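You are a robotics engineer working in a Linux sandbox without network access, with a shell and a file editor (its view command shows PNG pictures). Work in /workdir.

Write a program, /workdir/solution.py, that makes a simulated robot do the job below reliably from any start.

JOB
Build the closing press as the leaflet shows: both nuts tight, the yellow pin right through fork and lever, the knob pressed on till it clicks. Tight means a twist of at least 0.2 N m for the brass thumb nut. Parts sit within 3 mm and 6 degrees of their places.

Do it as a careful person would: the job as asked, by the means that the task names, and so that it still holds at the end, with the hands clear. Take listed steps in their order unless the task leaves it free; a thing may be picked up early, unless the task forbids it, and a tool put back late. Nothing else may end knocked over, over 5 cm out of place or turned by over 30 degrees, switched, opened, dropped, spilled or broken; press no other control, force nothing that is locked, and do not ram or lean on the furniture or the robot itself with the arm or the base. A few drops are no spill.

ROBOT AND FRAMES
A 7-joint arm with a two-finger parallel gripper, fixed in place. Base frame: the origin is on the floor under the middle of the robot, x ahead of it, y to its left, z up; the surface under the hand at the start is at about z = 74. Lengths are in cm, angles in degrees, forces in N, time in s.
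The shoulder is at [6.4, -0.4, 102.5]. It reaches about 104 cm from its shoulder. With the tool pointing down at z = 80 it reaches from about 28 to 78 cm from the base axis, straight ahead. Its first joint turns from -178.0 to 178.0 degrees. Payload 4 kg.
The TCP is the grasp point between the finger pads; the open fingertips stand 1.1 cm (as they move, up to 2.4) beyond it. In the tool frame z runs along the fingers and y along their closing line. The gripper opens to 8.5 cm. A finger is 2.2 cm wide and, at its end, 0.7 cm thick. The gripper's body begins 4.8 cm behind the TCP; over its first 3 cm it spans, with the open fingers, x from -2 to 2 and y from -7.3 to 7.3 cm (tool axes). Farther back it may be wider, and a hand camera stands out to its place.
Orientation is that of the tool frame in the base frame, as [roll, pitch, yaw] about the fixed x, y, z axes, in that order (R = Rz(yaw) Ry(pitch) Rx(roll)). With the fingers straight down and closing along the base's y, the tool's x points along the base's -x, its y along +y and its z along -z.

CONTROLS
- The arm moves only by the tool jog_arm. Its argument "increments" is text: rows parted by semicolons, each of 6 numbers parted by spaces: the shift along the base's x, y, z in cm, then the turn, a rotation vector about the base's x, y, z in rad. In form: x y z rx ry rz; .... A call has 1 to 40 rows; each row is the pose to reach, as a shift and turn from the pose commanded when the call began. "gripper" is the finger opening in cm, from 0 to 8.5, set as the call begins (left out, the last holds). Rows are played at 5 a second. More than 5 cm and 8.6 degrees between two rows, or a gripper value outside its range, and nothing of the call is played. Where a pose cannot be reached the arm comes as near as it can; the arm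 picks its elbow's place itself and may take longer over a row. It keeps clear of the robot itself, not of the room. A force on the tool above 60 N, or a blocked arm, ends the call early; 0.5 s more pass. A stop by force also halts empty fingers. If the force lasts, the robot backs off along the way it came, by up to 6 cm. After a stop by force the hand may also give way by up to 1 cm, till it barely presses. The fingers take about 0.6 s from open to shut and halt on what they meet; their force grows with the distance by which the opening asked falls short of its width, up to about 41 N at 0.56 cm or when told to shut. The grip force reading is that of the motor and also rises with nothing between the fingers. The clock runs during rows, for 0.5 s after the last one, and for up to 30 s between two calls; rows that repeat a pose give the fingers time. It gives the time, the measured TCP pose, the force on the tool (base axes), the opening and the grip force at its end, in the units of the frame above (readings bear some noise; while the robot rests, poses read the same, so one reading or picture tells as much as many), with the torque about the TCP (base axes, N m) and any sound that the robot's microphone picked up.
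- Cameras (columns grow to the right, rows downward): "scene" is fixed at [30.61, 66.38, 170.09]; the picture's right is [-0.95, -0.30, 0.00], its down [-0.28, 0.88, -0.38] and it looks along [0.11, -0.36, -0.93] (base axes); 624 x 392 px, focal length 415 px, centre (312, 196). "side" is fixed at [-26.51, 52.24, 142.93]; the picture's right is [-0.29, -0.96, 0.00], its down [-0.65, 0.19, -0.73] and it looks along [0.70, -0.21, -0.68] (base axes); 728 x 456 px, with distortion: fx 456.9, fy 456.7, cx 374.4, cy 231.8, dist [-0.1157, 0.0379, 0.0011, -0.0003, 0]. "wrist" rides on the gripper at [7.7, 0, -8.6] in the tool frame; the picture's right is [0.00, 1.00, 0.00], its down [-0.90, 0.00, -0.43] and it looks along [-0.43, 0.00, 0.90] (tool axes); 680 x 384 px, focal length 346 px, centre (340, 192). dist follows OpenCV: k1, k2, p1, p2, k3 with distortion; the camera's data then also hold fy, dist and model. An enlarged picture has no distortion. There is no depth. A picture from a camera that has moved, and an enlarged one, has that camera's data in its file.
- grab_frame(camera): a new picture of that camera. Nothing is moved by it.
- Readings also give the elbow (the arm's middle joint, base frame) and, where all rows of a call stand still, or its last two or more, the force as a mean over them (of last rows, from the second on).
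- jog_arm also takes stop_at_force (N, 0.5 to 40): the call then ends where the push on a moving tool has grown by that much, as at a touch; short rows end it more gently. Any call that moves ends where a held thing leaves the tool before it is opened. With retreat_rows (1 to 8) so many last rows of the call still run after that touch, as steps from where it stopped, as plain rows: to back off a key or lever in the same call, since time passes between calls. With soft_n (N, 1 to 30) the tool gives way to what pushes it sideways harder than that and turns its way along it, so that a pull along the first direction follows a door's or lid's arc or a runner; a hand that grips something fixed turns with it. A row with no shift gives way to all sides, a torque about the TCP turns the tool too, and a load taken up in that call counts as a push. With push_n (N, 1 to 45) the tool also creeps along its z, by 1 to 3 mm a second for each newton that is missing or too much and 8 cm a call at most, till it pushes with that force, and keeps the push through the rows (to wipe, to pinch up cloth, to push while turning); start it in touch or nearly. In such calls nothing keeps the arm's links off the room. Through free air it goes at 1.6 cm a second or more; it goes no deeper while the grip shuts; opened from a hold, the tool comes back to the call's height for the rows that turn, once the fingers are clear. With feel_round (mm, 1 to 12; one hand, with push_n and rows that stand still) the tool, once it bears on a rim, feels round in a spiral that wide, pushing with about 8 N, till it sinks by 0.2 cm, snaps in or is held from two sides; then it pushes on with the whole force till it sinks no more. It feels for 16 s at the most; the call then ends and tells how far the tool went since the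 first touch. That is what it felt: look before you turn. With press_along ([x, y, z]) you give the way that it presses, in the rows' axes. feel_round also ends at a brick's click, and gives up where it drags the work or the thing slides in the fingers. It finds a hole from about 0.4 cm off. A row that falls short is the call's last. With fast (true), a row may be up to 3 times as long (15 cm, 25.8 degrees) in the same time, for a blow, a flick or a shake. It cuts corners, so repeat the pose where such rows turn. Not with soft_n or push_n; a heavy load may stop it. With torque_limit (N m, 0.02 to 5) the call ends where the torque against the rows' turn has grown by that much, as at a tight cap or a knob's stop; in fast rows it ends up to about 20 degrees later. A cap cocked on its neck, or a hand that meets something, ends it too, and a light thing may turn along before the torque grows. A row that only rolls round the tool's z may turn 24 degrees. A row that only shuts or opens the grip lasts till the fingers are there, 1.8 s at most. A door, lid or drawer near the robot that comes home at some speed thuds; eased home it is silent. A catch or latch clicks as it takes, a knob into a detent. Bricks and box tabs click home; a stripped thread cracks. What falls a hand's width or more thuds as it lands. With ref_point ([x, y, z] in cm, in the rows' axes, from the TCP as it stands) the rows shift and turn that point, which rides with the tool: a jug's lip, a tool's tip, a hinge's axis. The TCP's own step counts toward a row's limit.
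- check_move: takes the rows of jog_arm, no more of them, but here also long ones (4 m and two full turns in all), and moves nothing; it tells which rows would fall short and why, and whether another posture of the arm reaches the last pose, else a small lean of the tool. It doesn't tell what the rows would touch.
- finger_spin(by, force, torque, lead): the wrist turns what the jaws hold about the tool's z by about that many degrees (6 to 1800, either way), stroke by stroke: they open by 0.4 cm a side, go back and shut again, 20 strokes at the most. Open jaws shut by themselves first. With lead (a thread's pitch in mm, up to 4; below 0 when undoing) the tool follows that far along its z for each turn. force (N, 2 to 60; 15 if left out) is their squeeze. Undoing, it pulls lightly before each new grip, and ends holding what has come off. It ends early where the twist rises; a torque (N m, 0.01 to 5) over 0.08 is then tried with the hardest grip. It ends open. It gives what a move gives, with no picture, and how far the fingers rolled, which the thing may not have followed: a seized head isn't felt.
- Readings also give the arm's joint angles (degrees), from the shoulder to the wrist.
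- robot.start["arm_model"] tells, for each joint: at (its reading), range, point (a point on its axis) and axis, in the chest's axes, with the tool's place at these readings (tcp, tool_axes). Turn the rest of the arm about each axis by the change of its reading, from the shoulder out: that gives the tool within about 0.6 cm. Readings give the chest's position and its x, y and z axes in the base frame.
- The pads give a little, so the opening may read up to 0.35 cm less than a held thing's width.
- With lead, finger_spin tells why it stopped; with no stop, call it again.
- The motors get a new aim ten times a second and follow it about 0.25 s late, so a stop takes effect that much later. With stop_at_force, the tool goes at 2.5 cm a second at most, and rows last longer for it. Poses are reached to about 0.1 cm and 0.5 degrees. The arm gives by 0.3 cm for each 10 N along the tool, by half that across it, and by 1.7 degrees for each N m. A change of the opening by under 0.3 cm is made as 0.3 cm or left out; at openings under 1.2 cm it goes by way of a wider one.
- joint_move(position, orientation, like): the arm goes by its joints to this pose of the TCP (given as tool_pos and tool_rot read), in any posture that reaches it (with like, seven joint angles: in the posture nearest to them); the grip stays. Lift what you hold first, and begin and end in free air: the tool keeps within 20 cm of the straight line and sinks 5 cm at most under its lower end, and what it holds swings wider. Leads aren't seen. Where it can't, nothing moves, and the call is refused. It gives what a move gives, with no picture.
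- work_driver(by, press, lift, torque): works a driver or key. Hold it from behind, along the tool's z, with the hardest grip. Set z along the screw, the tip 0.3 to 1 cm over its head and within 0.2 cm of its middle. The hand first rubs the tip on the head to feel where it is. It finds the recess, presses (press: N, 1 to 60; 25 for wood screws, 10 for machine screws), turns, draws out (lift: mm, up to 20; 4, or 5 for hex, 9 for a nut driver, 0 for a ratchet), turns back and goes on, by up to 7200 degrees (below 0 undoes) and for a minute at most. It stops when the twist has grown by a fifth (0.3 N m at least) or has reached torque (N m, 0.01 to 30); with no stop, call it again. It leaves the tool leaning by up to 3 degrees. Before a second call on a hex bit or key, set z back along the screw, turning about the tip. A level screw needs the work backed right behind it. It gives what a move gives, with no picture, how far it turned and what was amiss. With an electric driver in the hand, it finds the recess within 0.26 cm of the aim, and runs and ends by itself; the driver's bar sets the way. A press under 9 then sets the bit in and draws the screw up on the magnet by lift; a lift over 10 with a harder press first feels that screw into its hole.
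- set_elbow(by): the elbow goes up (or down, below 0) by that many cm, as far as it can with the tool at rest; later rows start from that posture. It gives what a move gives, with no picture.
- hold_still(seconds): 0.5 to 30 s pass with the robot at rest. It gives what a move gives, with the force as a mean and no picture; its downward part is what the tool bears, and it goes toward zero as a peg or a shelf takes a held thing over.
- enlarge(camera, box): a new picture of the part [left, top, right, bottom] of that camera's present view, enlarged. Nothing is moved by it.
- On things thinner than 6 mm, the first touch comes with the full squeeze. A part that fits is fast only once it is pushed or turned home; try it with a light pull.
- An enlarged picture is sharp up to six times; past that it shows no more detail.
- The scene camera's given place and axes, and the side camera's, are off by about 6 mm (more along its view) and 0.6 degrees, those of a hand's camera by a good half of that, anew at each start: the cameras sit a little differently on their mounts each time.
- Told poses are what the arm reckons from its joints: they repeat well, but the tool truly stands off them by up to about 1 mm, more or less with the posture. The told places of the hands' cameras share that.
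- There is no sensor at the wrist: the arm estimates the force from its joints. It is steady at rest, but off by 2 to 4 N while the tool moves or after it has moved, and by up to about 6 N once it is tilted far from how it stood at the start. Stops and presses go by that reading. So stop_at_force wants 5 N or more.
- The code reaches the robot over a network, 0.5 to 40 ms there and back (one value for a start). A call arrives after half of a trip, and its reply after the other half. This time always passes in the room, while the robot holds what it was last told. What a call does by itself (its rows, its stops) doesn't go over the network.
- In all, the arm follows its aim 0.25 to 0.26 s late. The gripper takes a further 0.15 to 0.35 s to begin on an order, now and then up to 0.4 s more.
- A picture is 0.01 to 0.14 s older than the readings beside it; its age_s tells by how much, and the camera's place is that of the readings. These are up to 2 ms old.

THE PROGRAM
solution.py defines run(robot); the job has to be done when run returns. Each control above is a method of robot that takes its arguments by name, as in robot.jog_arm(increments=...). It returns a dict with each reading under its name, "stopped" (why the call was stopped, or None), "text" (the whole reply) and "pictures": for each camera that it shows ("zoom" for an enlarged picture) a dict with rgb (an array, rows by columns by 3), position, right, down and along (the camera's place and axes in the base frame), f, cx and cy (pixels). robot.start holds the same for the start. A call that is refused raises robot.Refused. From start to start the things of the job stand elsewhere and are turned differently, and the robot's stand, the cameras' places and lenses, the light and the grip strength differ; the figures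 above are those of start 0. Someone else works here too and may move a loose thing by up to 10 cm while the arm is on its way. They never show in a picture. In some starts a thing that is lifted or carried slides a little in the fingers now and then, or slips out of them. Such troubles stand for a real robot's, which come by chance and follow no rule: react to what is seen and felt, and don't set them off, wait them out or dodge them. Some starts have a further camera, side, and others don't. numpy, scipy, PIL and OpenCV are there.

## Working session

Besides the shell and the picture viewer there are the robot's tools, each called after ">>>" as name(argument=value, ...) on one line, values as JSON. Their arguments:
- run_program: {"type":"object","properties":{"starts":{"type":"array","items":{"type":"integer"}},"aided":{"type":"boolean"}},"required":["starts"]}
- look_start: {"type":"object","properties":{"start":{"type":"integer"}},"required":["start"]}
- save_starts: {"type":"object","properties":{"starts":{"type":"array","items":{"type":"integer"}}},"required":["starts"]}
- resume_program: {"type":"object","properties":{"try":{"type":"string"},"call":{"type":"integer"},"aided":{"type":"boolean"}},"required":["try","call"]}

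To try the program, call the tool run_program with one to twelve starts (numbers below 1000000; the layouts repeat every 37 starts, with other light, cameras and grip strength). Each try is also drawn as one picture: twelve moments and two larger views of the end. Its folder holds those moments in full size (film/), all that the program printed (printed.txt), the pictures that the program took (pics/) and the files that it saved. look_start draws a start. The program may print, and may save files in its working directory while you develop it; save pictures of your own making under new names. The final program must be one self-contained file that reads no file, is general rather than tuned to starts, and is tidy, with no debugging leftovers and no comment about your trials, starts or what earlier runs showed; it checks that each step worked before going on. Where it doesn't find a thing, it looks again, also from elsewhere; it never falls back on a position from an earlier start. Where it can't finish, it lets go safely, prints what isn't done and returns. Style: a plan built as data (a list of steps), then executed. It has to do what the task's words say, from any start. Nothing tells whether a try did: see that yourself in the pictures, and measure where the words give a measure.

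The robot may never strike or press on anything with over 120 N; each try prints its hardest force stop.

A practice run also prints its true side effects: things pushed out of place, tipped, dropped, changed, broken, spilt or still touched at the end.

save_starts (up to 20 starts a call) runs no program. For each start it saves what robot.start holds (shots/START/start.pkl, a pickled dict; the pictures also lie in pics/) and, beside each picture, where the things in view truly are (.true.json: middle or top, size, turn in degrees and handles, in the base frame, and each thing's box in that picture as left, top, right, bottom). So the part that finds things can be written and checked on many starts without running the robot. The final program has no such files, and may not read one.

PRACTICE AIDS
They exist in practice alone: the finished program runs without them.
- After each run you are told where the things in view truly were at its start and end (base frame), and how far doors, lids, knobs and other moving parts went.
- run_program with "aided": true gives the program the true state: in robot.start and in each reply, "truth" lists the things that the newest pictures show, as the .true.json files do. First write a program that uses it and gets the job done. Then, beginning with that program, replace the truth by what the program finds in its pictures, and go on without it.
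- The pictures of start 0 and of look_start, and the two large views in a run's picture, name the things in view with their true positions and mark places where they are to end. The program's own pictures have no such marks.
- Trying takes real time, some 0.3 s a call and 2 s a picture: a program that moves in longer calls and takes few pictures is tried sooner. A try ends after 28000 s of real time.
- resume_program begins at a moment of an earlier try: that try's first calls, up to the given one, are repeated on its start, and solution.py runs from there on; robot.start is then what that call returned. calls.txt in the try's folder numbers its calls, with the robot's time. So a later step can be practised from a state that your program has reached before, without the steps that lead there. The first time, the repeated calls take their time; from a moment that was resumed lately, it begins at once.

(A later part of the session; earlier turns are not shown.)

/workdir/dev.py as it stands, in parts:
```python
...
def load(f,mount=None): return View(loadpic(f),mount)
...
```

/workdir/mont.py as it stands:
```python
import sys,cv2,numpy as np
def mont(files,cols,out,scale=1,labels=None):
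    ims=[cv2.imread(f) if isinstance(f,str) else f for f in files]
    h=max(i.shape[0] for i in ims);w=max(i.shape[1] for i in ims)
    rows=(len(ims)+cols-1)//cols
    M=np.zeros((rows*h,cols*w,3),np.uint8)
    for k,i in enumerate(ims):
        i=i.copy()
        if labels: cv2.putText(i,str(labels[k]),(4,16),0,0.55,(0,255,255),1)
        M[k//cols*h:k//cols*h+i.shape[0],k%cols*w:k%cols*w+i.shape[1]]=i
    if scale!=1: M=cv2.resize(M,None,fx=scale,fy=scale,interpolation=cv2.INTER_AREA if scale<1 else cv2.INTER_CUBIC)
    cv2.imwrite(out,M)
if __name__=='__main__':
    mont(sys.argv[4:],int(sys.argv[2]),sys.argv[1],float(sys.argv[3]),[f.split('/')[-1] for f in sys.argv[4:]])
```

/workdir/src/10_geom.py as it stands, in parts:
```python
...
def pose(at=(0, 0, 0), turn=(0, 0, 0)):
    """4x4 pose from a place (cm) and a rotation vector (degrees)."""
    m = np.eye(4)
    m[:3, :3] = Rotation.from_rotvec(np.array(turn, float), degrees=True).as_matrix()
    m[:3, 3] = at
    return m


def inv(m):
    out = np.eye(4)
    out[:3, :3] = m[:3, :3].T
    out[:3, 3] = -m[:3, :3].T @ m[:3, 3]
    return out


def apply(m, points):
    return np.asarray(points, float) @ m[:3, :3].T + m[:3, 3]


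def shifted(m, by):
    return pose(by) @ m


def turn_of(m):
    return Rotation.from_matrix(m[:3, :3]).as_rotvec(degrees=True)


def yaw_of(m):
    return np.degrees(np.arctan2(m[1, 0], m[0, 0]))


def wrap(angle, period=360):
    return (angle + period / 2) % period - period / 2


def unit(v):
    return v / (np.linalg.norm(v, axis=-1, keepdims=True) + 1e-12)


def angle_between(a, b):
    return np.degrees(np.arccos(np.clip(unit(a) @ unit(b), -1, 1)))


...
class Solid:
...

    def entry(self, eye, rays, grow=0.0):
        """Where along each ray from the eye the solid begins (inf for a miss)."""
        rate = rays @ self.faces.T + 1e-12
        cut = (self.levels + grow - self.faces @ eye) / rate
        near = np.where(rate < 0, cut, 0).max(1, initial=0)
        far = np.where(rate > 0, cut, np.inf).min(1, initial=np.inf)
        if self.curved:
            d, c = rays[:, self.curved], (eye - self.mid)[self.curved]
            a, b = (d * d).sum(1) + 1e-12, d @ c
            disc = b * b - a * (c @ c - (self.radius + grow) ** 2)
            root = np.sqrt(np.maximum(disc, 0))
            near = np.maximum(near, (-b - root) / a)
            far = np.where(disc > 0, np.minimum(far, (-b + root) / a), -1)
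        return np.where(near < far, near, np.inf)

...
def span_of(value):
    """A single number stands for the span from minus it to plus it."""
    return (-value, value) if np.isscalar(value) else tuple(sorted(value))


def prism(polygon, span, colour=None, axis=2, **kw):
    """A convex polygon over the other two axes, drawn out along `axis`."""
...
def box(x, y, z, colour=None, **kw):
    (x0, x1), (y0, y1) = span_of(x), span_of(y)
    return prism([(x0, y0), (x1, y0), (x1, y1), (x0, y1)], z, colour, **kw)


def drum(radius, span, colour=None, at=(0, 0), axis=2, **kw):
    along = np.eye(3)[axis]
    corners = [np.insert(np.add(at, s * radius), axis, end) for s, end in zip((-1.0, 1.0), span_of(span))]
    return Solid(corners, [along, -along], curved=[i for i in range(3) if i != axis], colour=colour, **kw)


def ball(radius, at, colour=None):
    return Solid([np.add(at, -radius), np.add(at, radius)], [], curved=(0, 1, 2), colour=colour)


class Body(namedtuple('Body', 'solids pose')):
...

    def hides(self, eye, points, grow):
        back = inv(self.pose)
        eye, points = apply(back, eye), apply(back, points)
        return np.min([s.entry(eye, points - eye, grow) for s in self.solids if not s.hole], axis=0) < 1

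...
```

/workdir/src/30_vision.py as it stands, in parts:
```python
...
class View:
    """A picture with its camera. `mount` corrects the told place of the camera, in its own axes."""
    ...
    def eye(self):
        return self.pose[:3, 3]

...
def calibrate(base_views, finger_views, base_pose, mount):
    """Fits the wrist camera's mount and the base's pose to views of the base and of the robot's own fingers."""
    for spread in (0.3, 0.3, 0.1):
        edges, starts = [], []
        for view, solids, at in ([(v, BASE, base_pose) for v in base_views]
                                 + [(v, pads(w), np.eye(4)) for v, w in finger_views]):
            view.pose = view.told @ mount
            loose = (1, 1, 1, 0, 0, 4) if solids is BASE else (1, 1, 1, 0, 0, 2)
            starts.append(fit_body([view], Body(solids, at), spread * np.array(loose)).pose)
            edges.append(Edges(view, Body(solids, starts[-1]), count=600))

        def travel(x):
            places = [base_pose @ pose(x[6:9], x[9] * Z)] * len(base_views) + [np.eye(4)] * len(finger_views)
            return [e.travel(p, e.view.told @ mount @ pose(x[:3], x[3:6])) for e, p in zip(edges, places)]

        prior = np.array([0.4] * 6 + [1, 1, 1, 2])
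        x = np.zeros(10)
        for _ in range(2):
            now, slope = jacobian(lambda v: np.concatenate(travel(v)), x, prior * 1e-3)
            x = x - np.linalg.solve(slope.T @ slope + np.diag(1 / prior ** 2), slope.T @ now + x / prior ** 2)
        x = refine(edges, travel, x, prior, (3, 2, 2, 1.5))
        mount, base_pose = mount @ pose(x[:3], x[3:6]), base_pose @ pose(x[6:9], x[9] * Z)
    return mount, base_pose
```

```bash
cd /workdir; python3 -c "
from dev import *
L=pickle.load(open('layouts.pkl','rb'))
for s in range(37):
    d=pickle.load(open(f'shots/{s}/start.pkl','rb'))
    B,T=L[s]
    lf=[(apply(inv(B),t['centre']).round(1),round(wrap(t['yaw']-yaw_of(B)))) for t in T if t['name']=='leaflet']
    print(s,d['joint angles'],d['tool_pos'],'rel',apply(inv(B),d['tool_pos']).round(0),'base',B[:2,3].round(0),round(yaw_of(B)),'leaf',lf, 'tz',T[0]['foot_top_z'][0], len(T))
print({t['name'] for s in L for t in L[s][1]})
"
```

```text
0 [48.8, 15.0, 1.3, 86.4, -0.3, 78.5, 132.4] [33.93, 31.08, 105.96] rel [  3. -10.  32.] base [38. 40.] -45 leaf [] tz 74.0 15
1 [25.9, 14.0, -12.6, 77.4, 3.0, 88.9, 141.8] [39.57, 23.9, 111.82] rel [ 12. -20.  38.] base [46. 47.] -45 leaf [] tz 74.0 15
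2 [-36.1, 19.7, 20.7, 79.7, -6.9, 81.8, -123.3] [34.89, -34.59, 106.54] rel [ 39. -16.  33.] base [51.  5.] -90 leaf [] tz 74.0 15
3 [128.9, -39.8, 83.8, 89.3, 39.8, 94.5, 136.8] [45.94, 1.92, 107.16] rel [15. -6. 33.] base [52. 16.] -90 leaf [(array([-4.7, 25.5, 13.3]), -4)] tz 74.0 16
4 [67.3, 16.4, -2.8, 76.6, 0.9, 87.1, 110.3] [21.23, 40.43, 110.31] rel [ -3. -12.  36.] base [32. 47.] -45 leaf [] tz 74.0 15Traceback (most recent call last):
  File "<string>", line 6, in <module>
    B,T=L[s]
        ~^^^
KeyError: 5
```

```bash
cd /workdir; python3 -c "
from dev import *
L=pickle.load(open('layouts.pkl','rb'))
for s in range(37):
    d=pickle.load(open(f'shots/{s}/start.pkl','rb'))
    if s not in L: print(s,d['joint angles'],d['tool_pos']); continue
    B,T=L[s]
    lf=[(apply(inv(B),t['centre']).round(1),round(wrap(t['yaw']-yaw_of(B)))) for t in T if t['name']=='leaflet']
    print(s,d['joint angles'],d['tool_pos'],'rel',apply(inv(B),d['tool_pos']).round(0),'base',B[:2,3].round(0),round(yaw_of(B)),lf, 'tz',T[0]['foot_top_z'][0], len(T))
print({t['name'] for s in L for t in L[s][1]})
"
```

```text
0 [48.8, 15.0, 1.3, 86.4, -0.3, 78.5, 132.4] [33.93, 31.08, 105.96] rel [  3. -10.  32.] base [38. 40.] -45 [] tz 74.0 15
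1 [25.9, 14.0, -12.6, 77.4, 3.0, 88.9, 141.8] [39.57, 23.9, 111.82] rel [ 12. -20.  38.] base [46. 47.] -45 [] tz 74.0 15
2 [-36.1, 19.7, 20.7, 79.7, -6.9, 81.8, -123.3] [34.89, -34.59, 106.54] rel [ 39. -16.  33.] base [51.  5.] -90 [] tz 74.0 15
3 [128.9, -39.8, 83.8, 89.3, 39.8, 94.5, 136.8] [45.94, 1.92, 107.16] rel [15. -6. 33.] base [52. 16.] -90 [(array([-4.7, 25.5, 13.3]), -4)] tz 74.0 16
4 [67.3, 16.4, -2.8, 76.6, 0.9, 87.1, 110.3] [21.23, 40.43, 110.31] rel [ -3. -12.  36.] base [32. 47.] -45 [] tz 74.0 15
5 [22.6, 8.3, 42.7, 87.2, -5.6, 86.6, -159.9] [41.97, -8.29, 111.2]
6 [-31.7, 25.5, -67.6, 87.6, 23.6, 82.8, 143.1] [45.03, 9.26, 106.07] rel [ 24. -28.  32.] base [47. 47.] -45 [] tz 74.0 15
7 [127.5, -32.0, 89.8, 81.2, 32.3, 97.6, 147.0] [45.94, 0.95, 112.07]
8 [49.8, 15.3, 0.7, 87.0, -0.1, 77.8, 130.8] [33.18, 31.74, 105.43] rel [ 12. -21.  31.] base [39. 55.] -44 [] tz 74.0 15
9 [-32.6, 23.0, -65.8, 81.2, 20.9, 89.0, 148.3] [45.33, 7.72, 110.15] rel [ 27. -23.  36.] base [43. 43.] -46 [] tz 74.0 15
10 [58.2, 15.9, -0.2, 83.5, 0.1, 80.4, 121.7] [28.2, 36.38, 106.83] rel [ -5. -16.  33.] base [43. 44.] -45 [] tz 74.0 16
11 [-13.4, 13.4, 27.8, 78.5, -6.2, 89.6, -139.4] [39.88, -22.9, 112.14] rel [ 23. -11.  38.] base [51. -0.] -90 [] tz 74.0 15
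12 [78.1, 6.3, -0.8, 86.1, 0.1, 87.6, 101.2] [12.87, 35.35, 112.02] rel [-21. -26.  38.] base [46. 39.] -45 [] tz 74.0 16
13 [46.8, 32.8, 92.4, 88.9, -32.8, 92.1, -135.4] [45.69, -5.49, 107.43] rel [ 2. -6. 33.] base [52. -4.] -90 [(array([ 0.5, 25. , 13.3]), -1)] tz 74.0 16
14 [-5.5, 18.3, -43.7, 87.5, 12.7, 79.3, 141.0] [42.21, 18.09, 105.88] rel [ 23. -25.  32.] base [44. 52.] -44 [] tz 74.0 15
15 [93.3, 16.9, 7.8, 76.0, -2.4, 87.3, 94.3] [7.44, 43.69, 110.26] rel [-21. -19.  36.] base [36. 43.] -45 [] tz 74.0 16
16 [-49.4, 30.7, -79.1, 81.9, 30.0, 91.4, 152.7] [46.51, -1.65, 109.17] rel [ 12. -21.  35.] base [67. 11.] -90 [] tz 74.0 15
17 [74.8, 17.3, 2.2, 79.6, -0.7, 83.0, 107.3] [18.46, 41.98, 107.88] rel [-12. -12.  34.] base [36. 42.] -46 [] tz 74.0 16
18 [72.1, 17.3, 0.0, 78.4, 0.0, 84.3, 108.0] [19.28, 41.75, 108.52] rel [ -8. -15.  35.] base [35. 47.] -44 [] tz 74.0 15
19 [75.7, 16.6, 9.8, 79.2, -2.9, 84.3, 113.9] [21.55, 40.58, 108.73] rel [-12. -12.  35.] base [38. 40.] -44 [] tz 74.0 16
20 [95.1, 9.8, -1.7, 92.2, 0.3, 78.1, 83.2] [1.52, 37.58, 106.48] rel [-20. -38.  32.] base [42. 51.] -45 [] tz 74.0 16
21 [58.9, 10.8, -2.6, 86.1, 0.5, 83.1, 118.5] [24.79, 34.22, 109.11] rel [  9. -15.  35.] base [29. 52.] -45 [] tz 74.0 15
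22 [11.7, 22.6, -27.7, 78.3, 10.4, 81.5, 140.9] [45.44, 22.8, 105.99] rel [ 12. -17.  32.] base [49. 44.] -45 [] tz 74.0 15
23 [-52.6, 38.2, -96.9, 88.8, 38.0, 95.1, 137.8] [43.35, 0.39, 108.24]
24 [-56.2, 16.3, 0.6, 87.1, -0.3, 76.6, -123.1] [29.47, -35.36, 104.64] rel [ 9. -4. 31.] base [ 39. -32.] -135 [(array([-5.7, 29.5, 13.3]), 4)] tz 74.0 16
25 [120.5, -21.5, 75.0, 89.7, 20.9, 95.9, 135.6] [36.27, 10.01, 114.29]
26 [94.2, 9.3, -0.1, 92.0, 0.0, 78.7, 85.7] [3.0, 37.47, 106.88] rel [-20. -38.  33.] base [44. 50.] -45 [] tz 74.0 16
27 [-1.4, 11.9, -35.7, 79.1, 6.9, 91.2, 146.4] [40.13, 17.08, 113.49] rel [ -1. -11.  39.] base [51. 16.] -90 [] tz 74.0 15
28 [73.7, 17.7, 0.0, 79.5, 0.0, 82.8, 106.3] [18.26, 42.25, 107.66] rel [-16. -23.  34.] base [46. 47.] -45 [] tz 74.0 16
29 [59.4, 16.8, 5.5, 79.4, -1.7, 83.8, 126.0] [30.5, 36.0, 108.41] rel [  7. -13.  34.] base [35. 50.] -45 [] tz 74.0 15
30 [72.6, 15.5, -0.7, 87.9, 0.2, 76.6, 106.8] [17.99, 40.05, 104.78] rel [-10. -19.  31.] base [38. 46.] -45 [] tz 74.0 16
31 [73.7, 5.8, 0.0, 91.1, 0.0, 83.0, 106.4] [15.81, 34.13, 109.57] rel [-18. -30.  36.] base [50. 43.] -46 [] tz 74.0 16
32 [-37.3, 26.4, -69.4, 88.6, 24.9, 82.2, 146.6] [45.58, 5.91, 105.51] rel [ 27. -20.  32.] base [40. 39.] -45 [] tz 74.0 15
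33 [-39.6, 34.8, -84.6, 83.5, 34.7, 92.2, 137.7] [46.24, 5.72, 108.06]
34 [-3.5, 12.8, 28.8, 77.4, -6.1, 91.4, -148.5] [42.67, -17.07, 113.18] rel [18. -9. 39.] base [52.  1.] -90 [] tz 74.0 15
35 [-5.0, 15.9, -38.5, 77.3, 9.8, 90.1, 147.6] [43.2, 15.79, 112.31] rel [ 25. -15.  38.] base [36. 44.] -45 [] tz 74.0 15
36 [-14.2, 13.6, -42.6, 96.5, 9.5, 73.6, 149.8] [40.73, 12.81, 103.79] rel [ 31. -23.  30.] base [36. 51.] -46 [] tz 74.0 15
{'red catch cup', 'leaflet', 'blue bridge', 'red spacer', 'brass thumb nut', 'steel lever', 'black punch', 'yellow pivot pin', 'pin rack', 'grey outlet spout', 'return spring', 'ram bar', 'black ball knob', 'brass die', 'push rod', 'white thumb nut'}
```

```bash
cd /workdir; df -h . | tail -1; for r in runs/*; do echo $r $(ls $r/pics/*.png | wc -l); done; python3 mont.py v/a.png 6 0.5 $(ls runs/006_start3/pics/*zoom.png | head -42)
```

```text
/dev/vda        252G  1.6G   80G   2% /
runs/003_start3 6
runs/004_start3 16
runs/005_start3 23
runs/006_start3 19
runs/007_start3 11
runs/008_start10 16
runs/009_start10 11
```

View /workdir/v/a.png

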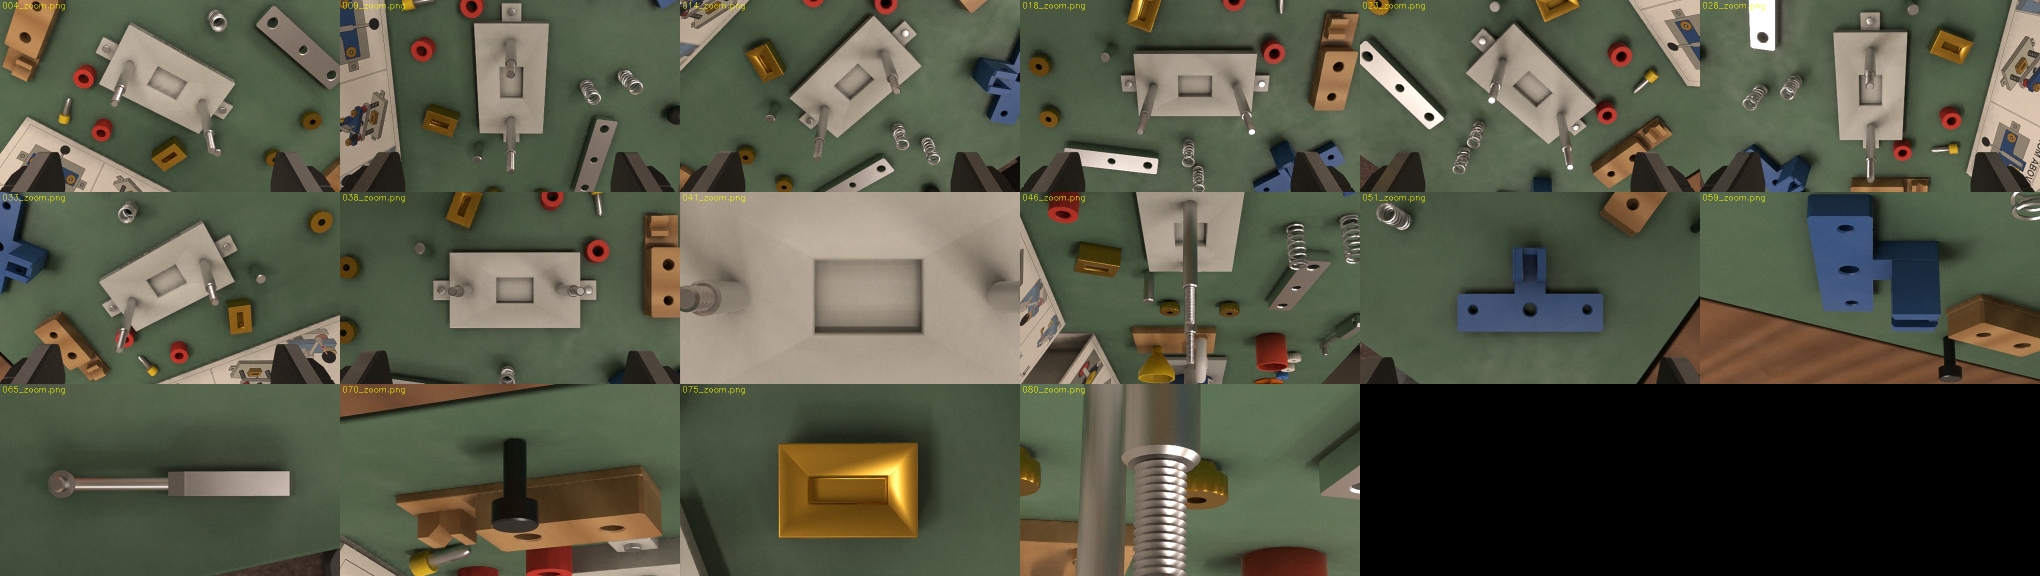

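```bash
cd /workdir; python3 - <<'E'
import re
g=open('src/10_geom.py').read()
g=g.replace('''def yaw_of(m):''','''def turned(m, turn, about=None):
    """The pose turned by a rotation vector (degrees) about its own origin, or about a point."""
    about = m[:3, 3] if about is None else np.asarray(about, float)
    return pose(about, turn) @ pose(-about) @ m


def blend(a, b, share):
    return shifted(turned(a, share * turn_of(b @ inv(a))), share * (b - a)[:3, 3])


def gap(a, b):
    """Distance (cm) and angle (degrees) between two poses."""
    return np.linalg.norm((a - b)[:3, 3]), np.linalg.norm(turn_of(a @ inv(b)))


def yaw_of(m):''')
g=g.replace('''    def entry(self, eye''','''    def skin(self, step=0.4):
        """Points spread over the surface."""
        steps = [np.linspace(-h, h, int(2 * h / step) + 2) for h in self.half]
        points = np.stack(np.meshgrid(*steps), -1).reshape(-1, 3)
        if self.curved:
            out = np.linalg.norm(points[:, self.curved], axis=1, keepdims=True)
            points[:, self.curved] *= self.radius / np.maximum(out, self.radius)
        return self.mid + points[np.abs(self.distance(self.mid + points)) < 0.05]

    def entry(self, eye''')
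g=g.replace('''    def hides(self, eye, points, grow):''','''    def skin(self):
        return apply(self.pose, np.vstack([s.skin() for s in self.solids if not s.hole]))

    def hides(self, eye, points, grow):''')
open('src/10_geom.py','w').write(g)
E
cat > src/20_models.py <<'E'
# ---------------------------------------------------------------- the hand

WRIST_CAMERA = np.array([[0, -0.9026, -0.4305, 7.68], [1, 0, 0, 0], [0, -0.4305, 0.9026, -8.55], [0, 0, 0, 1]])
WIDE_OPEN = 8.5
PAD_POINT = 0.8  # a part is held this far behind the fingertips


def fingertip(opening):
    """How far the fingertips stand beyond the TCP."""
    return 2.39 - 0.985 * (5.715 - np.sqrt(5.715 ** 2 - (opening / 2 - 0.55) ** 2))


def pads(opening):
    tip, corner, solids = fingertip(opening), 0.52, []
    for side in (-1, 1):
        y = (side * (opening / 2 + 0.018), side * (opening / 2 + 0.678))
        solids += [box(1.1, y, (tip - 3.75, tip - corner)), box(1.1 - corner, y, (tip - corner, tip))]
        solids += [drum(corner, y, at=(s * (1.1 - corner), tip - corner), axis=1) for s in (-1, 1)]
    return solids


def hand_blocks(shut, opening):
    """The room that the hand takes between two openings: spans of x, |y| and z in the tool frame."""
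    tip, inner, outer = fingertip(shut), shut / 2, opening / 2
    return np.array([
        [(-1.1, 1.1), (inner, outer + 0.7), (tip - 3.75, tip)],
        [(-0.7, 0.7), (inner, outer + 1.3), (tip - 4, tip - 0.5)],
        [(-1.9, 1.9), (inner, outer + 2.9), (-5, tip - 3.75)],
        [(-2, 2), (-1, outer + 3.2), (-6.3, -4.8)],
        [(-2, 2), (-1, 5.6 + 0.4 * outer), (-10, -6.3)],
        [(-3.75, 3.75), (-1, 3.75), (-14, -8.3)],
        [(-5.5, -3.2), (-1, 1.6), (-12, -8.3)],
        [(6.7, 9.4), (-1, 1.4), (-13.5, -8.2)],
        [(-4.7, 7.6), (-1, 4.7), (-35, -13.5)]])


# ---------------------------------------------------------------- the kit

PLATE, SHOULDER, POST_TOP, POST_X = 1.6, 9.45, 12.68, 5.5
SIDES = (-1, 1)
UPRIGHT = np.eye(4)


def slab(x, y, z, corner, colour):
    """A bar with its upright edges chamfered."""
    (x0, x1), (y0, y1) = span_of(x), span_of(y)
    return prism([(x0, y0 + corner), (x0 + corner, y0), (x1 - corner, y0), (x1, y0 + corner),
                  (x1, y1 - corner), (x1 - corner, y1), (x0 + corner, y1), (x0, y1 - corner)], z, colour)


def lying(height, tilt=90):
    return pose(height * Z, tilt * Y)


# fold: how often the shape repeats in a turn about its z (0: round); hold: the point that goes between the pads;
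# widths: the axes it can be gripped along, with its width there; rests: how it can lie, the usual way first.
Part = namedtuple('Part', 'name solids fold hold widths rests')

BASE = Part('base', [
    box(7.8, 4.51, (0, PLATE), 'grey'),
    box(2.3, 1.6, (PLATE - 0.6, PLATE), hole=True, drawn=False),
    *(solid for s in SIDES for solid in (
        box((7.8 * s, 10 * s), 1.2, (0, 0.6), 'grey'),
        drum(0.59, (PLATE, SHOULDER), at=(POST_X * s, 0)),
        drum(0.4, (SHOULDER, POST_TOP - 0.15), at=(POST_X * s, 0), drawn=False),
        drum(0.29, (POST_TOP - 0.15, POST_TOP), at=(POST_X * s, 0))))],
    2, None, {}, [UPRIGHT])
DIE = Part('die', [
    box(2.2, 1.5, (0, 2.2), 'brass'), box(1.25, 0.43, (1.7, 2.2), hole=True)],
    2, (0, 0, 2.0), {1: 3.0, 0: 4.4}, [UPRIGHT])
SPRING = Part('spring', [
    drum(0.88, (0, 4.5), 'steel'), drum(0.68, (0, 4.5), hole=True)],
    0, (0, 0, 3.7), {1: 1.76}, [UPRIGHT])
RAM = Part('ram bar', [
    slab(7, 1.5, (0, 1.4), 0.2, 'steel'), drum(0.6, (0, 1.4), hole=True),
    *(drum(0.72, (0, 1.4), at=(POST_X * s, 0), hole=True) for s in SIDES)],
    2, (0, 0, 1.0), {1: 3.0}, [UPRIGHT])
PUNCH = Part('punch', [
    drum(0.49, (0, 2.8), 'black'), drum(0.98, (2.8, 3.8), 'black')],
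    0, (0, 0, 3.75), {1: 1.96}, [UPRIGHT])
SPACER = Part('spacer', [
    drum(1.3, (0, 2.1), 'red'), drum(0.72, (0, 2.1), hole=True)],
    0, (0, 0, 1.3), {1: 2.6}, [UPRIGHT])
BRIDGE = Part('bridge', [
    slab(7, (-2.1, 1.5), (0, 1.4), 0.2, 'blue'), box(1.5, (1.5, 5.6), (0, 1.4), 'blue'),
    box((-1.5, -0.655), (2.7, 5.6), (1.4, 5), 'blue'), box((0.655, 1.4), (2.7, 5.6), (1.4, 5), 'blue'),
    box(0.655, (5.05, 5.6), (1.4, 4.6), 'blue'), box(0.655, (3.8, 5.05), (1.4, 2.8), 'blue', drawn=False),
    drum(0.73, (0, 1.4), hole=True), *(drum(0.53, (0, 1.4), at=(POST_X * s, 0), hole=True) for s in SIDES)],
    1, (-0.05, 3.9, 3.0), {0: 2.9}, [UPRIGHT])
NUT = Part('thumb nut', [
    drum(1.31, (0.5, 1.5), 'brass'), drum(0.8, (0, 0.5), 'brass'), drum(0.425, (0, 1.5), hole=True)],
    0, (0, 0, 1.25), {1: 2.65}, [UPRIGHT])
ROD = Part('push rod', [
    drum(0.6, (0, 3.8)), drum(0.5, (3.8, 3.9), 'steel')],
    0, (0, 0, 3.5), {1: 1.2}, [UPRIGHT])
LEVER = Part('lever', [
    prism([(-5.42, 0), (0.6, 0), (1, 0.4), (1, 1.6), (0.6, 2), (-4.62, 2), (-5.42, 1.5)], 0.6, 'steel', axis=0),
    drum(0.29, (-10.3, -5.42), at=(0, 1.05), axis=1), drum(0.69, (0.63, 1.4), 'steel', at=(0, -10.85)),
    drum(0.31, (1.4, 2.7), at=(0, -10.85)), drum(0.55, 0.6, at=(0, 1), axis=0, hole=True)],
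    1, (0, -3.4, 1.15), {0: 1.2}, [UPRIGHT])
PIN = Part('pin', [
    drum(0.7, (2.6, 3.8), 'brass'), drum(0.4, (0.3, 2.6)), drum(0.25, (0, 0.3), drawn=False)],
    0, (0, 0, 3.75), {1: 1.4}, [lying(0.37, 83)])
KNOB = Part('knob', [
    ball(1.39, (0, 0, 1.1), 'black')],
    0, (0, 0, 1.25), {1: 2.78}, [UPRIGHT])
E
sed -i 's/(v, BASE, base_pose)/(v, BASE.solids, base_pose)/; s/solids is BASE else/solids is BASE.solids else/' src/30_vision.py
cat > src/40_hand.py <<'E'
# ---------------------------------------------------------------- the arm

class Trouble(Exception):
    """A step did not go as it should."""


SHOULDER_AT = np.array([6.0, 0.0, 102.5])
UPPER_ARM, FOREARM, WRIST_TO_TCP = 42.1, 31.4, 30.95
NEAREST, FARTHEST, WRIST_BEND = 26.5, 71.5, 110
DOWN = pose(turn=180 * X)  # fingers down, the camera toward +x


def azimuth(point):
    return np.degrees(np.arctan2(*(point - SHOULDER_AT)[1::-1]))


def tool_pose(at, twist, lean=(0, 0, 0)):
    """Twist 0 has the camera away from the robot; the lean is a turn in axes that look away from the robot."""
    return pose(at, azimuth(at) * Z) @ pose(turn=lean) @ pose(turn=twist * Z) @ DOWN


def twist_and_lean(tool):
    local = pose(turn=-azimuth(tool[:3, 3]) * Z) @ tool @ DOWN
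    lean = unit(np.cross(Z, local[:3, 2])) * angle_between(Z, local[:3, 2])
    return yaw_of(pose(turn=-lean) @ local), lean


def wrist_of(tool):
    return tool[:3, 3] - WRIST_TO_TCP * tool[:3, 2] - SHOULDER_AT


def reachable(tool):
    """Whether the arm reaches this pose with its elbow up and with room left in its joints."""
    wrist = wrist_of(tool)
    span = np.linalg.norm(wrist)
    if not NEAREST <= span <= FARTHEST:
        return False
    along = (span ** 2 + UPPER_ARM ** 2 - FOREARM ** 2) / (2 * span)
    up = unit(Z - unit(wrist) * unit(wrist)[2])
    elbow = along * unit(wrist) + np.sqrt(UPPER_ARM ** 2 - along ** 2) * up
    return angle_between(wrist - elbow, tool[:3, 2]) <= WRIST_BEND


def drawn_in(tool):
    """The pose, shifted toward the robot where the arm is too short for it."""
    wrist = wrist_of(tool)
    excess = np.linalg.norm(wrist[:2]) - np.sqrt(FARTHEST ** 2 - wrist[2] ** 2)
    return shifted(tool, -max(excess, 0) * unit(wrist * (X + Y)))


class Hand:
    """The robot's moves and pictures, in poses."""

    def __init__(self, robot):
        self.robot, self.mount = robot, np.eye(4)
        self.ceiling = robot.start['tool_pos'][2]
        self.note(robot.start)
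        self.aim = self.tool

    def note(self, reply):
        self.reply, self.opening = reply, reply['width']
        self.tool = pose(reply['tool_pos'])
        self.tool[:3, :3] = Rotation.from_euler('xyz', reply['tool_rot'], degrees=True).as_matrix()

    def call(self, name, **arguments):
        """A control that moves the arm by its own lights."""
        self.note(getattr(self.robot, name)(**arguments))
        self.aim = self.tool
        return self.reply

    def jog(self, path, **options):
        """Plays the poses as rows. Tells whether the last one was reached."""
        while path:
            count = sum(1 for _ in itertools.takewhile(lambda p: gap(p, self.aim)[1] < 165, path[:40]))
            rows, path = path[:count], path[count:]
            start = self.aim
            steps = [[*(p - start)[:3, 3], *np.radians(turn_of(p @ inv(start)))] for p in rows]
            text = '; '.join(' '.join(f'{value:.5f}' for value in step) for step in steps)
            self.note(self.robot.jog_arm(increments=text, **options))
            distance, angle = gap(self.tool, rows[-1])
            if self.reply['stopped'] or distance > 1.2 or angle > 4:
                line = [blend(a, b, t) for a, b in zip([start, *rows], rows) for t in np.linspace(0, 1, 21)]
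                nearest = min(line, key=lambda p: gap(p, self.tool)[0])
                self.aim = nearest if np.all(np.less(gap(nearest, self.tool), (0.3, 1.5))) else self.tool
                return False
            self.aim = rows[-1]
        return True

    def line(self, start, goal, step=4.0):
        distance, angle = gap(start, goal)
        count = int(max(distance / step, angle / 7.5)) + 1
        return [blend(start, goal, (k + 1) / count) for k in range(count)]

    def move(self, goal, step=4.0, **options):
        return self.jog(self.line(self.aim, goal, step), **options)

    def travel(self, goal, level=None, **options):
        """Goes up to the travelling level, round the robot and down again, the wrist never turning over its stop."""
        level = self.ceiling if level is None else level
        ends = [drawn_in(shifted(p, max(level - p[2, 3], 0) * Z)) for p in (self.aim, goal)]
        polar = []
        for end in ends:
            at, (twist, lean) = end[:3, 3], twist_and_lean(end)
            polar.append(np.r_[azimuth(at), np.linalg.norm((at - SHOULDER_AT)[:2]), at[2], twist, lean])
        polar[0][3] -= 360 * np.round((polar[0][3] - self.reply['joint angles'][6]) / 360)
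        marks = [ends[0]]
        for share in np.linspace(0, 1, 13)[1:]:
            bearing, radius, z, twist, *lean = polar[0] + share * (polar[1] - polar[0])
            at = SHOULDER_AT * (X + Y) + apply(pose(turn=bearing * Z), [radius, 0, z])
            marks.append(drawn_in(tool_pose(at, twist, lean)))
        marks = [self.aim, *marks, goal]
        fine = [p for a, b in zip(marks, marks[1:]) for p in self.line(a, b, 0.5)]
        path = [self.aim]
        for here, ahead in zip(fine, fine[1:]):
            room = np.clip(0.8 + 0.7 * min(gap(here, self.aim)[0], gap(here, goal)[0]), 0, 4.5)
            if np.any(np.greater(gap(path[-1], ahead), (room, 8.2))):
                path.append(here)
        if not self.jog([*path[1:], goal], **options):
            raise Trouble(f"the arm did not get through ({self.reply['stopped'] or 'out of reach'})")

    def grip(self, opening):
        self.jog([self.aim] * 4, gripper=float(opening))

    def picture(self, box):
        reply = self.robot.enlarge(camera='wrist', box=[float(edge) for edge in box])
        return View(reply['pictures']['zoom'], self.mount)
E
cat > build.sh <<'E'
#!/bin/bash
# usage: build.sh [extra dev files...]
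cd /workdir
python3 - "$@" <<'P'
import glob,sys
files=sorted(glob.glob('src/*.py'))+sys.argv[1:]
open('solution.py','w').write('\n\n\n'.join(open(f).read().strip('\n') for f in files)+'\n')
P
python3 -m py_compile solution.py && wc -l solution.py
E
chmod +x build.sh; mkdir -p x
cat > x/t1.py <<'E'
def run(robot):
    import time,os
    print(os.getcwd(), os.cpu_count(), os.path.exists('/workdir/src'))
    t=time.time(); a=np.random.rand(600,600); [a@a for _ in range(10)]; print('cpu',time.time()-t)
    h=Hand(robot)
    def show(tag): print(tag,h.reply['joint angles'],h.reply['elbow'],np.round(twist_and_lean(h.tool)[0]),np.round(gap(h.tool,h.aim),2),h.reply['stopped'],h.reply['time_s'])
    h.move(shifted(h.aim,(116-h.aim[2,3])*Z)); show('up')
    az=azimuth(h.aim[:3,3]); at=SHOULDER_AT*(X+Y)+apply(pose(turn=az*Z),[42,0,116])
    tw=np.clip(twist_and_lean(h.aim)[0],-100,100)
    g=tool_pose(at,tw)
    r=h.call('joint_move',position=at.tolist(),orientation=Rotation.from_matrix(g[:3,:3]).as_euler('xyz',degrees=True).tolist(),like=[az,15,0,80,0,85,tw]); print(r['text']); show('jm')
    h.ceiling=98
    at=SHOULDER_AT*(X+Y)+apply(pose(turn=az*Z),[42,0,100])
    for tw in (0,120,140,160,179,140,100,0,-179,0):
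        h.travel(tool_pose(at,tw)); show(tw)
    for r,lean,tw in ((20,(0,20,0),90),(20,(0,20,0),0),(65,(0,0,0),0),(65,(0,-35,0),90),(45,(30,0,0),90),(45,(-30,0,0),140),(45,(0,0,0),0)):
        at=SHOULDER_AT*(X+Y)+apply(pose(turn=az*Z),[r,0,102]); g=tool_pose(at,tw,lean); print(reachable(g))
        try: h.travel(g)
        except Trouble as e: print(e, h.reply['text'])
        show((r,lean,tw))
    print(robot.check_move(increments='50 0 0 0 0 0'))
    print(robot.check_move(increments='1 0 0 0 0 0'))
E
./build.sh x/t1.py
```

```text
662 solution.py
```

>>> run_program(starts=[3,13,16])

```text
start 3: the program ran to its end; ended at 64 s after 23 calls; force stops 0; side effects: none; picture: runs/010_start3/film.png
truly, at the start (base frame, cm): brass die middle [60.9, 21.5, 75.1], turned -21.0 degrees; ram bar middle [38.5, 28.1, 74.7], turned -98.0 degrees; black punch middle [52.2, -9.1, 75.9], turned 127.0 degrees; blue bridge middle [37.5, 0.6, 76.5], turned -54.0 degrees; push rod middle [55.8, 26.3, 75.9], turned -74.0 degrees; steel lever middle [28.8, 45.6, 75.4], turned 168.0 degrees; yellow pivot pin middle [62.0, 5.3, 74.6], turned 11.0 degrees; return spring middle [40.8, 16.4, 76.2], turned -21.0 degrees; red spacer middle [62.1, 11.0, 75.0], turned -92.0 degrees; return spring middle [35.8, 14.9, 76.2], turned -173.0 degrees; red spacer middle [55.6, 5.7, 75.0], turned -102.0 degrees; black ball knob middle [27.9, 20.4, 75.3], turned -63.0 degrees; brass thumb nut middle [45.9, 36.1, 74.7], turned 126.0 degrees; brass thumb nut middle [53.7, 35.7, 74.7], turned -59.0 degrees; pin rack middle [54.0, -2.5, 75.1], turned -90.0 degrees; leaflet middle [77.1, 21.0, 87.3], turned -94.0 degrees
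truly, at the end (base frame, cm): brass die middle [60.9, 21.5, 75.1], turned -21.0 degrees; ram bar middle [38.5, 28.1, 74.7], turned -98.0 degrees; black punch middle [52.2, -9.1, 75.9], turned 127.0 degrees; blue bridge middle [37.5, 0.6, 76.5], turned -54.0 degrees; push rod middle [55.8, 26.3, 75.9], turned -74.0 degrees; steel lever middle [28.8, 45.6, 75.4], turned 168.0 degrees; yellow pivot pin middle [62.0, 5.3, 74.6], turned 11.0 degrees; return spring middle [40.8, 16.4, 76.2], turned -21.0 degrees; red spacer middle [62.1, 11.0, 75.0], turned -92.0 degrees; return spring middle [35.8, 14.9, 76.2], turned -173.0 degrees; red spacer middle [55.6, 5.7, 75.0], turned -102.0 degrees; black ball knob middle [27.9, 20.4, 75.3], turned -63.0 degrees; brass thumb nut middle [45.9, 36.1, 74.7], turned 126.0 degrees; brass thumb nut middle [53.7, 35.7, 74.7], turned -59.0 degrees; pin rack middle [54.0, -2.5, 75.1], turned -90.0 degrees; leaflet middle [77.1, 21.0, 87.3], turned -94.0 degrees
[3.6, 14.7, 1.6, 68.4, -0.5, 96.7, 100.7]
elbow: [16.71, 0.1, 143.2]
chest position: [0.01, -0.01, 102.49]
chest axes: [[1.0, 0.0, 0.0], [0.0, 1.0, 0.0], [0.0, 0.0, 1.0]]
jm [3.6, 14.7, 1.6, 68.4, -0.5, 96.7, 100.7] [16.71, 0.1, 143.2] 100.0 [0. 0.] None 7.7
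0 [14.1, 17.8, 15.4, 94.3, -5.0, 68.7, 5.0] [18.7, 2.6, 142.49] -0.0 [0.04 0.27] None 12.0
120 [-3.4, 18.0, -8.2, 93.7, 3.1, 68.5, 117.1] [18.92, -1.3, 142.51] 120.0 [0.05 0.36] None 17.3
140 [-6.4, 18.4, -12.3, 93.5, 4.4, 68.6, 136.0] [19.0, -1.99, 142.4] 140.0 [0.1  0.35] None 18.4
160 [-9.5, 18.7, -16.4, 93.6, 5.8, 68.4, 154.3] [19.0, -2.68, 142.39] 160.0 [0.04 0.29] None 19.6
179 [-12.4, 19.1, -20.5, 93.5, 7.1, 68.7, 172.1] [19.09, -3.5, 142.29] 179.0 [0.04 0.15] None 20.7
140 [-6.9, 18.5, -13.2, 93.5, 4.7, 68.7, 135.3] [19.01, -2.09, 142.4] 140.0 [0.04 0.35] None 22.4
100 [-1.8, 18.2, -6.0, 93.3, 2.1, 69.0, 97.9] [19.09, -0.9, 142.51] 100.0 [0.06 0.52] None 24.1
0 [12.6, 17.6, 13.4, 94.3, -4.4, 68.6, 4.5] [18.7, 2.31, 142.5] -0.0 [0.05 0.11] None 29.5
-179 [39.1, 22.2, 51.4, 95.2, -17.9, 71.3, -160.6] [19.21, 9.69, 141.18] -179.0 [0.08 0.41] None 35.3
0 [11.4, 17.7, 12.1, 94.1, -4.1, 68.7, 4.2] [18.79, 2.01, 142.5] -0.0 [0.09 0.21] None 41.1
True
(20, (0, 20, 0), 90) [2.6, 3.0, 0.3, 112.2, -0.1, 84.9, 90.2] [8.2, -0.39, 144.51] 90.0 [0.08 0.29] None 44.5
True
(20, (0, 20, 0), 0) [5.1, 2.9, 3.3, 112.4, -0.3, 84.7, 0.7] [8.2, -0.3, 144.49] -0.0 [0.02 0.54] None 47.4
False
(65, (0, 0, 0), 0) [4.0, 53.9, 7.2, 25.6, -6.0, 100.7, 1.6] [40.01, 1.91, 127.2] -0.0 [0.05 0.18] None 50.8
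True
(65, (0, -35, 0), 90) [-5.5, 27.1, -12.5, 87.2, 12.0, 32.1, 80.8] [24.9, -2.4, 140.01] 90.0 [0.06 0.42] None 53.7
True
(45, (30, 0, 0), 90) [-34.2, 29.0, -28.4, 84.6, -16.4, 76.4, 105.6] [22.29, -11.8, 139.4] 90.0 [0.03 0.46] None 56.0
True
(45, (-30, 0, 0), 140) [5.1, 28.4, -25.8, 84.8, 38.6, 86.4, 104.5] [25.81, 1.18, 139.59] 140.0 [0.11 0.27] None 58.9
True
(45, (0, 0, 0), 0) [0.4, 20.7, -3.0, 85.7, 1.0, 73.5, -0.9] [20.8, -0.4, 141.9] -0.0 [0.05 0.21] None 64.2
{'stopped': None, 'text': 'would fall short: row 1 (row 1: joint 4 at its end (1 is at the shoulder); short by 28.0 cm and 0.0 degrees; no clear posture reaches the last pose from here)', 'would fall short': 'row 1 (row 1: joint 4 at its end (1 is at the shoulder); short by 28.0 cm and 0.0 degrees; no clear posture reaches the last pose from here)', 'pictures': {}}
{'stopped': None, 'text': 'every row is in reach', 'every row is in reach': '', 'pictures': {}}

start 13: the program ran to its end; ended at 63 s after 23 calls; force stops 0; side effects: none; picture: runs/010_start13/film.png
truly, at the start (base frame, cm): brass die middle [45.8, -15.1, 75.1], turned 72.0 degrees; ram bar middle [40.1, 10.4, 74.7], turned -89.0 degrees; black punch middle [27.1, -5.9, 75.9], turned 144.0 degrees; blue bridge middle [34.1, -25.2, 76.5], turned -117.0 degrees; push rod middle [59.5, 2.6, 75.9], turned 88.0 degrees; steel lever middle [31.0, -0.9, 75.4], turned 1.0 degrees; yellow pivot pin middle [60.6, -9.2, 74.6], turned -142.0 degrees; return spring middle [52.2, 21.1, 76.2], turned -159.0 degrees; red spacer middle [56.5, -14.6, 75.0], turned 143.0 degrees; return spring middle [63.5, 13.1, 76.2], turned 118.0 degrees; red spacer middle [30.5, 12.3, 75.0], turned -12.0 degrees; black ball knob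 middle [37.9, -12.1, 75.3], turned 59.0 degrees; brass thumb nut middle [55.4, 5.0, 74.7], turned -80.0 degrees; brass thumb nut middle [42.9, 0.4, 74.7], turned -177.0 degrees; pin rack middle [54.0, -22.5, 75.1], turned -90.0 degrees; leaflet middle [77.1, -4.3, 87.3], turned -91.0 degrees
truly, at the end (base frame, cm): brass die middle [45.8, -15.1, 75.1], turned 72.0 degrees; ram bar middle [40.1, 10.4, 74.7], turned -89.0 degrees; black punch middle [27.1, -5.9, 75.9], turned 144.0 degrees; blue bridge middle [34.1, -25.2, 76.5], turned -117.0 degrees; push rod middle [59.5, 2.6, 75.9], turned 88.0 degrees; steel lever middle [31.0, -0.9, 75.4], turned 1.0 degrees; yellow pivot pin middle [60.6, -9.2, 74.6], turned -142.0 degrees; return spring middle [52.2, 21.1, 76.2], turned -159.0 degrees; red spacer middle [56.5, -14.6, 75.0], turned 143.0 degrees; return spring middle [63.5, 13.1, 76.2], turned 118.0 degrees; red spacer middle [30.5, 12.3, 75.0], turned -12.0 degrees; black ball knob middle [37.9, -12.1, 75.3], turned 59.0 degrees; brass thumb nut middle [55.4, 5.0, 74.7], turned -80.0 degrees; brass thumb nut middle [42.9, 0.4, 74.7], turned -177.0 degrees; pin rack middle [54.0, -22.5, 75.1], turned -90.0 degrees; leaflet middle [77.1, -4.3, 87.3], turned -91.0 degrees
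]
elbow: [16.79, -1.7, 143.1]
chest position: [0.0, 0.02, 102.48]
chest axes: [[1.0, 0.0, 0.0], [0.0, 1.0, 0.0], [0.0, 0.0, 1.0]]
jm [-5.9, 15.0, 3.1, 68.0, -0.9, 97.3, -99.2] [16.79, -1.7, 143.1] -100.0 [0. 0.] None 6.0
0 [-17.0, 18.4, -11.9, 93.7, 3.7, 68.3, -3.4] [18.4, -4.4, 142.5] 0.0 [0.09 0.31] None 10.3
120 [-34.9, 22.3, -38.0, 92.8, 14.6, 70.3, 106.0] [18.41, -9.5, 141.6] 120.0 [0.07 0.41] None 15.7
140 [-38.8, 23.8, -44.5, 92.7, 17.7, 70.8, 123.1] [18.52, -10.99, 141.19] 140.0 [0.06 0.36] None 16.8
160 [-41.8, 25.0, -49.4, 93.0, 20.2, 71.3, 140.8] [18.39, -12.1, 140.81] 160.0 [0.08 0.4 ] None 18.0
179 [-44.8, 26.8, -54.3, 92.8, 22.5, 72.1, 157.4] [18.59, -13.6, 140.3] 179.0 [0.1  0.16] None 19.1
140 [-38.6, 23.7, -44.0, 92.8, 17.3, 70.7, 123.4] [18.41, -10.78, 141.2] 140.0 [0.05 0.21] None 20.9
100 [-32.4, 21.6, -34.1, 92.7, 12.6, 70.0, 88.0] [18.38, -8.61, 141.7] 100.0 [0.06 0.36] None 22.6
0 [-17.4, 18.4, -12.2, 93.6, 3.6, 68.4, -3.5] [18.4, -4.49, 142.39] -0.0 [0.07 0.51] None 28.0
-179 [8.0, 17.9, 21.3, 94.7, -6.4, 68.6, -172.4] [19.1, 1.3, 142.4] -179.0 [0.08 0.52] None 33.9
0 [-17.4, 18.3, -12.5, 93.7, 4.2, 68.4, -3.9] [18.3, -4.4, 142.51] 0.0 [0.07 0.13] None 39.7
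True
(20, (0, 20, 0), 90) [-30.5, 4.2, -23.6, 111.5, 1.1, 85.0, 88.7] [8.1, -1.89, 144.5] 90.0 [0.08 0.48] None 43.1
True
(20, (0, 20, 0), 0) [-25.1, 3.8, -17.6, 111.7, 0.6, 84.8, -0.8] [8.1, -1.58, 144.49] 0.0 [0.05 0.37] None 46.0
False
(65, (0, 0, 0), 0) [-11.2, 54.9, -15.1, 25.0, 12.2, 100.8, -3.0] [39.51, -7.2, 126.81] 0.0 [0.1  0.35] None 49.4
True
(65, (0, -35, 0), 90) [-30.1, 30.8, -35.1, 86.6, 33.8, 35.7, 64.7] [24.01, -11.21, 138.82] 91.0 [0.07 0.55] None 52.4
True
(45, (30, 0, 0), 90) [-60.4, 38.1, -59.2, 84.2, 2.4, 73.8, 89.2] [17.9, -22.59, 135.91] 90.0 [0.04 0.27] None 54.7
True
(45, (-30, 0, 0), 140) [-17.8, 34.2, -48.2, 84.1, 48.1, 94.0, 96.5] [27.91, -7.79, 137.59] 140.0 [0.05 0.34] None 57.7
True
(45, (0, 0, 0), 0) [-26.9, 23.2, -27.4, 85.1, 10.6, 74.2, -9.4] [20.3, -7.91, 141.29] 0.0 [0.09 0.3 ] None 63.0
{'stopped': None, 'text': 'would fall short: row 1 (row 1: joint 4 at its end (1 is at the shoulder); short by 27.9 cm and 0.0 degrees; no clear posture reaches the last pose from here)', 'would fall short': 'row 1 (row 1: joint 4 at its end (1 is at the shoulder); short by 27.9 cm and 0.0 degrees; no clear posture reaches the last pose from here)', 'pictures': {}}
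{'stopped': None, 'text': 'every row is in reach', 'every row is in reach': '', 'pictures': {}}

start 16: the program ran to its end; ended at 72 s after 23 calls; force stops 0; side effects: none; picture: runs/010_start16/film.png
truly, at the start (base frame, cm): brass die middle [43.8, 33.3, 75.1], turned -53.0 degrees; ram bar middle [59.7, 23.8, 74.7], turned -114.0 degrees; black punch middle [63.1, -1.8, 75.9], turned -58.0 degrees; blue bridge middle [51.0, -7.0, 76.5], turned 60.0 degrees; push rod middle [79.0, 21.2, 75.9], turned 18.0 degrees; steel lever middle [49.8, 21.7, 75.4], turned 162.0 degrees; yellow pivot pin middle [72.8, 2.4, 74.6], turned 117.0 degrees; return spring middle [77.3, 40.1, 76.2], turned 169.0 degrees; red spacer middle [69.4, 22.4, 75.0], turned 125.0 degrees; return spring middle [80.5, 28.2, 76.2], turned -170.0 degrees; red spacer middle [49.6, 34.3, 75.0], turned -170.0 degrees; black ball knob middle [56.3, 12.6, 75.3], turned -58.0 degrees; brass thumb nut middle [68.2, 36.1, 74.7], turned -16.0 degrees; brass thumb nut middle [76.5, 11.8, 74.7], turned -39.0 degrees; pin rack middle [69.0, -7.5, 75.1], turned -90.0 degrees
truly, at the end (base frame, cm): brass die middle [43.8, 33.3, 75.1], turned -53.0 degrees; ram bar middle [59.7, 23.8, 74.7], turned -114.0 degrees; black punch middle [63.1, -1.8, 75.9], turned -58.0 degrees; blue bridge middle [51.0, -7.0, 76.5], turned 60.0 degrees; push rod middle [79.0, 21.2, 75.9], turned 18.0 degrees; steel lever middle [49.8, 21.7, 75.4], turned 162.0 degrees; yellow pivot pin middle [72.8, 2.4, 74.6], turned 117.0 degrees; return spring middle [77.3, 40.1, 76.2], turned 169.0 degrees; red spacer middle [69.4, 22.4, 75.0], turned 125.0 degrees; return spring middle [80.5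, 28.2, 76.2], turned -170.0 degrees; red spacer middle [49.6, 34.3, 75.0], turned -170.0 degrees; black ball knob middle [56.3, 12.6, 75.3], turned -58.0 degrees; brass thumb nut middle [68.2, 36.1, 74.7], turned -16.0 degrees; brass thumb nut middle [76.5, 11.8, 74.7], turned -39.0 degrees; pin rack middle [69.0, -7.5, 75.1], turned -90.0 degrees
9, -1.21, 143.11]
chest position: [-0.01, -0.0, 102.47]
chest axes: [[1.0, 0.0, 0.0], [0.0, 1.0, 0.0], [0.0, 0.0, 1.0]]
jm [-3.3, 15.0, -1.2, 68.1, 0.3, 97.1, -100.0] [16.79, -1.21, 143.11] -100.0 [0. 0.] None 14.5
0 [-14.5, 18.8, -16.1, 93.3, 5.3, 68.9, -5.3] [18.81, -3.9, 142.4] -0.0 [0.02 0.39] None 18.9
120 [-31.0, 22.7, -40.4, 92.7, 15.4, 70.4, 105.0] [19.31, -8.79, 141.38] 120.0 [0.04 0.22] None 24.2
140 [-34.0, 23.8, -45.2, 92.8, 17.6, 70.8, 122.9] [19.41, -9.88, 141.19] 140.0 [0.04 0.17] None 25.4
160 [-36.9, 25.3, -50.2, 92.8, 20.2, 71.4, 140.5] [19.62, -11.11, 140.71] 160.0 [0.04 0.12] None 26.5
179 [-39.6, 26.9, -55.2, 92.8, 22.9, 72.3, 157.1] [19.8, -12.48, 140.21] 179.0 [0.02 0.15] None 27.6
140 [-33.4, 23.9, -44.6, 92.6, 17.6, 71.0, 122.9] [19.51, -9.68, 141.1] 140.0 [0.02 0.28] None 29.4
100 [-27.2, 21.5, -34.7, 92.9, 13.0, 69.8, 87.2] [19.1, -7.5, 141.8] 100.0 [0.06 0.35] None 31.1
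0 [-12.2, 18.5, -12.9, 93.5, 4.2, 68.6, -4.1] [18.79, -3.3, 142.41] -0.0 [0.02 0.22] None 36.4
-179 [12.6, 18.0, 20.0, 94.4, -6.3, 68.8, -172.7] [19.01, 2.33, 142.39] -179.0 [0.05 0.26] None 42.5
0 [-12.9, 18.4, -13.9, 93.6, 4.6, 68.5, -4.3] [18.69, -3.5, 142.5] 0.0 [0.05 0.15] None 48.3
True
(20, (0, 20, 0), 90) [-26.3, 4.2, -25.1, 111.5, 1.3, 84.9, 88.0] [8.2, -1.81, 144.5] 90.0 [0.06 0.41] None 51.7
True
(20, (0, 20, 0), 0) [-21.0, 3.8, -19.2, 111.7, 0.8, 84.8, -1.1] [8.19, -1.5, 144.5] -0.0 [0.08 0.24] None 54.6
False
(65, (0, 0, 0), 0) [-5.3, 55.5, -15.6, 23.7, 13.1, 101.9, -3.5] [40.39, -3.81, 126.49] -0.0 [0.08 0.34] None 58.0
True
(65, (0, -35, 0), 90) [-25.1, 30.8, -35.8, 86.8, 34.4, 35.7, 63.7] [24.9, -9.58, 138.81] 90.0 [0.07 0.23] None 60.9
True
(45, (30, 0, 0), 90) [-55.4, 38.6, -60.2, 84.3, 2.7, 73.7, 88.7] [20.02, -21.7, 135.71] 90.0 [0.05 0.2 ] None 63.2
True
(45, (-30, 0, 0), 140) [-12.6, 34.1, -48.9, 84.5, 48.4, 93.8, 96.0] [28.49, -5.8, 137.6] 140.0 [0.03 0.17] None 66.2
True
(45, (0, 0, 0), 0) [-21.0, 23.3, -27.4, 84.9, 10.8, 74.7, -10.1] [20.99, -6.41, 141.32] -0.0 [0.05 0.38] None 71.5
{'stopped': None, 'text': 'would fall short: row 1 (row 1: joint 4 at its end (1 is at the shoulder); short by 28.1 cm and 0.0 degrees; no clear posture reaches the last pose from here)', 'would fall short': 'row 1 (row 1: joint 4 at its end (1 is at the shoulder); short by 28.1 cm and 0.0 degrees; no clear posture reaches the last pose from here)', 'pictures': {}}
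{'stopped': None, 'text': 'every row is in reach', 'every row is in reach': '', 'pictures': {}}
```

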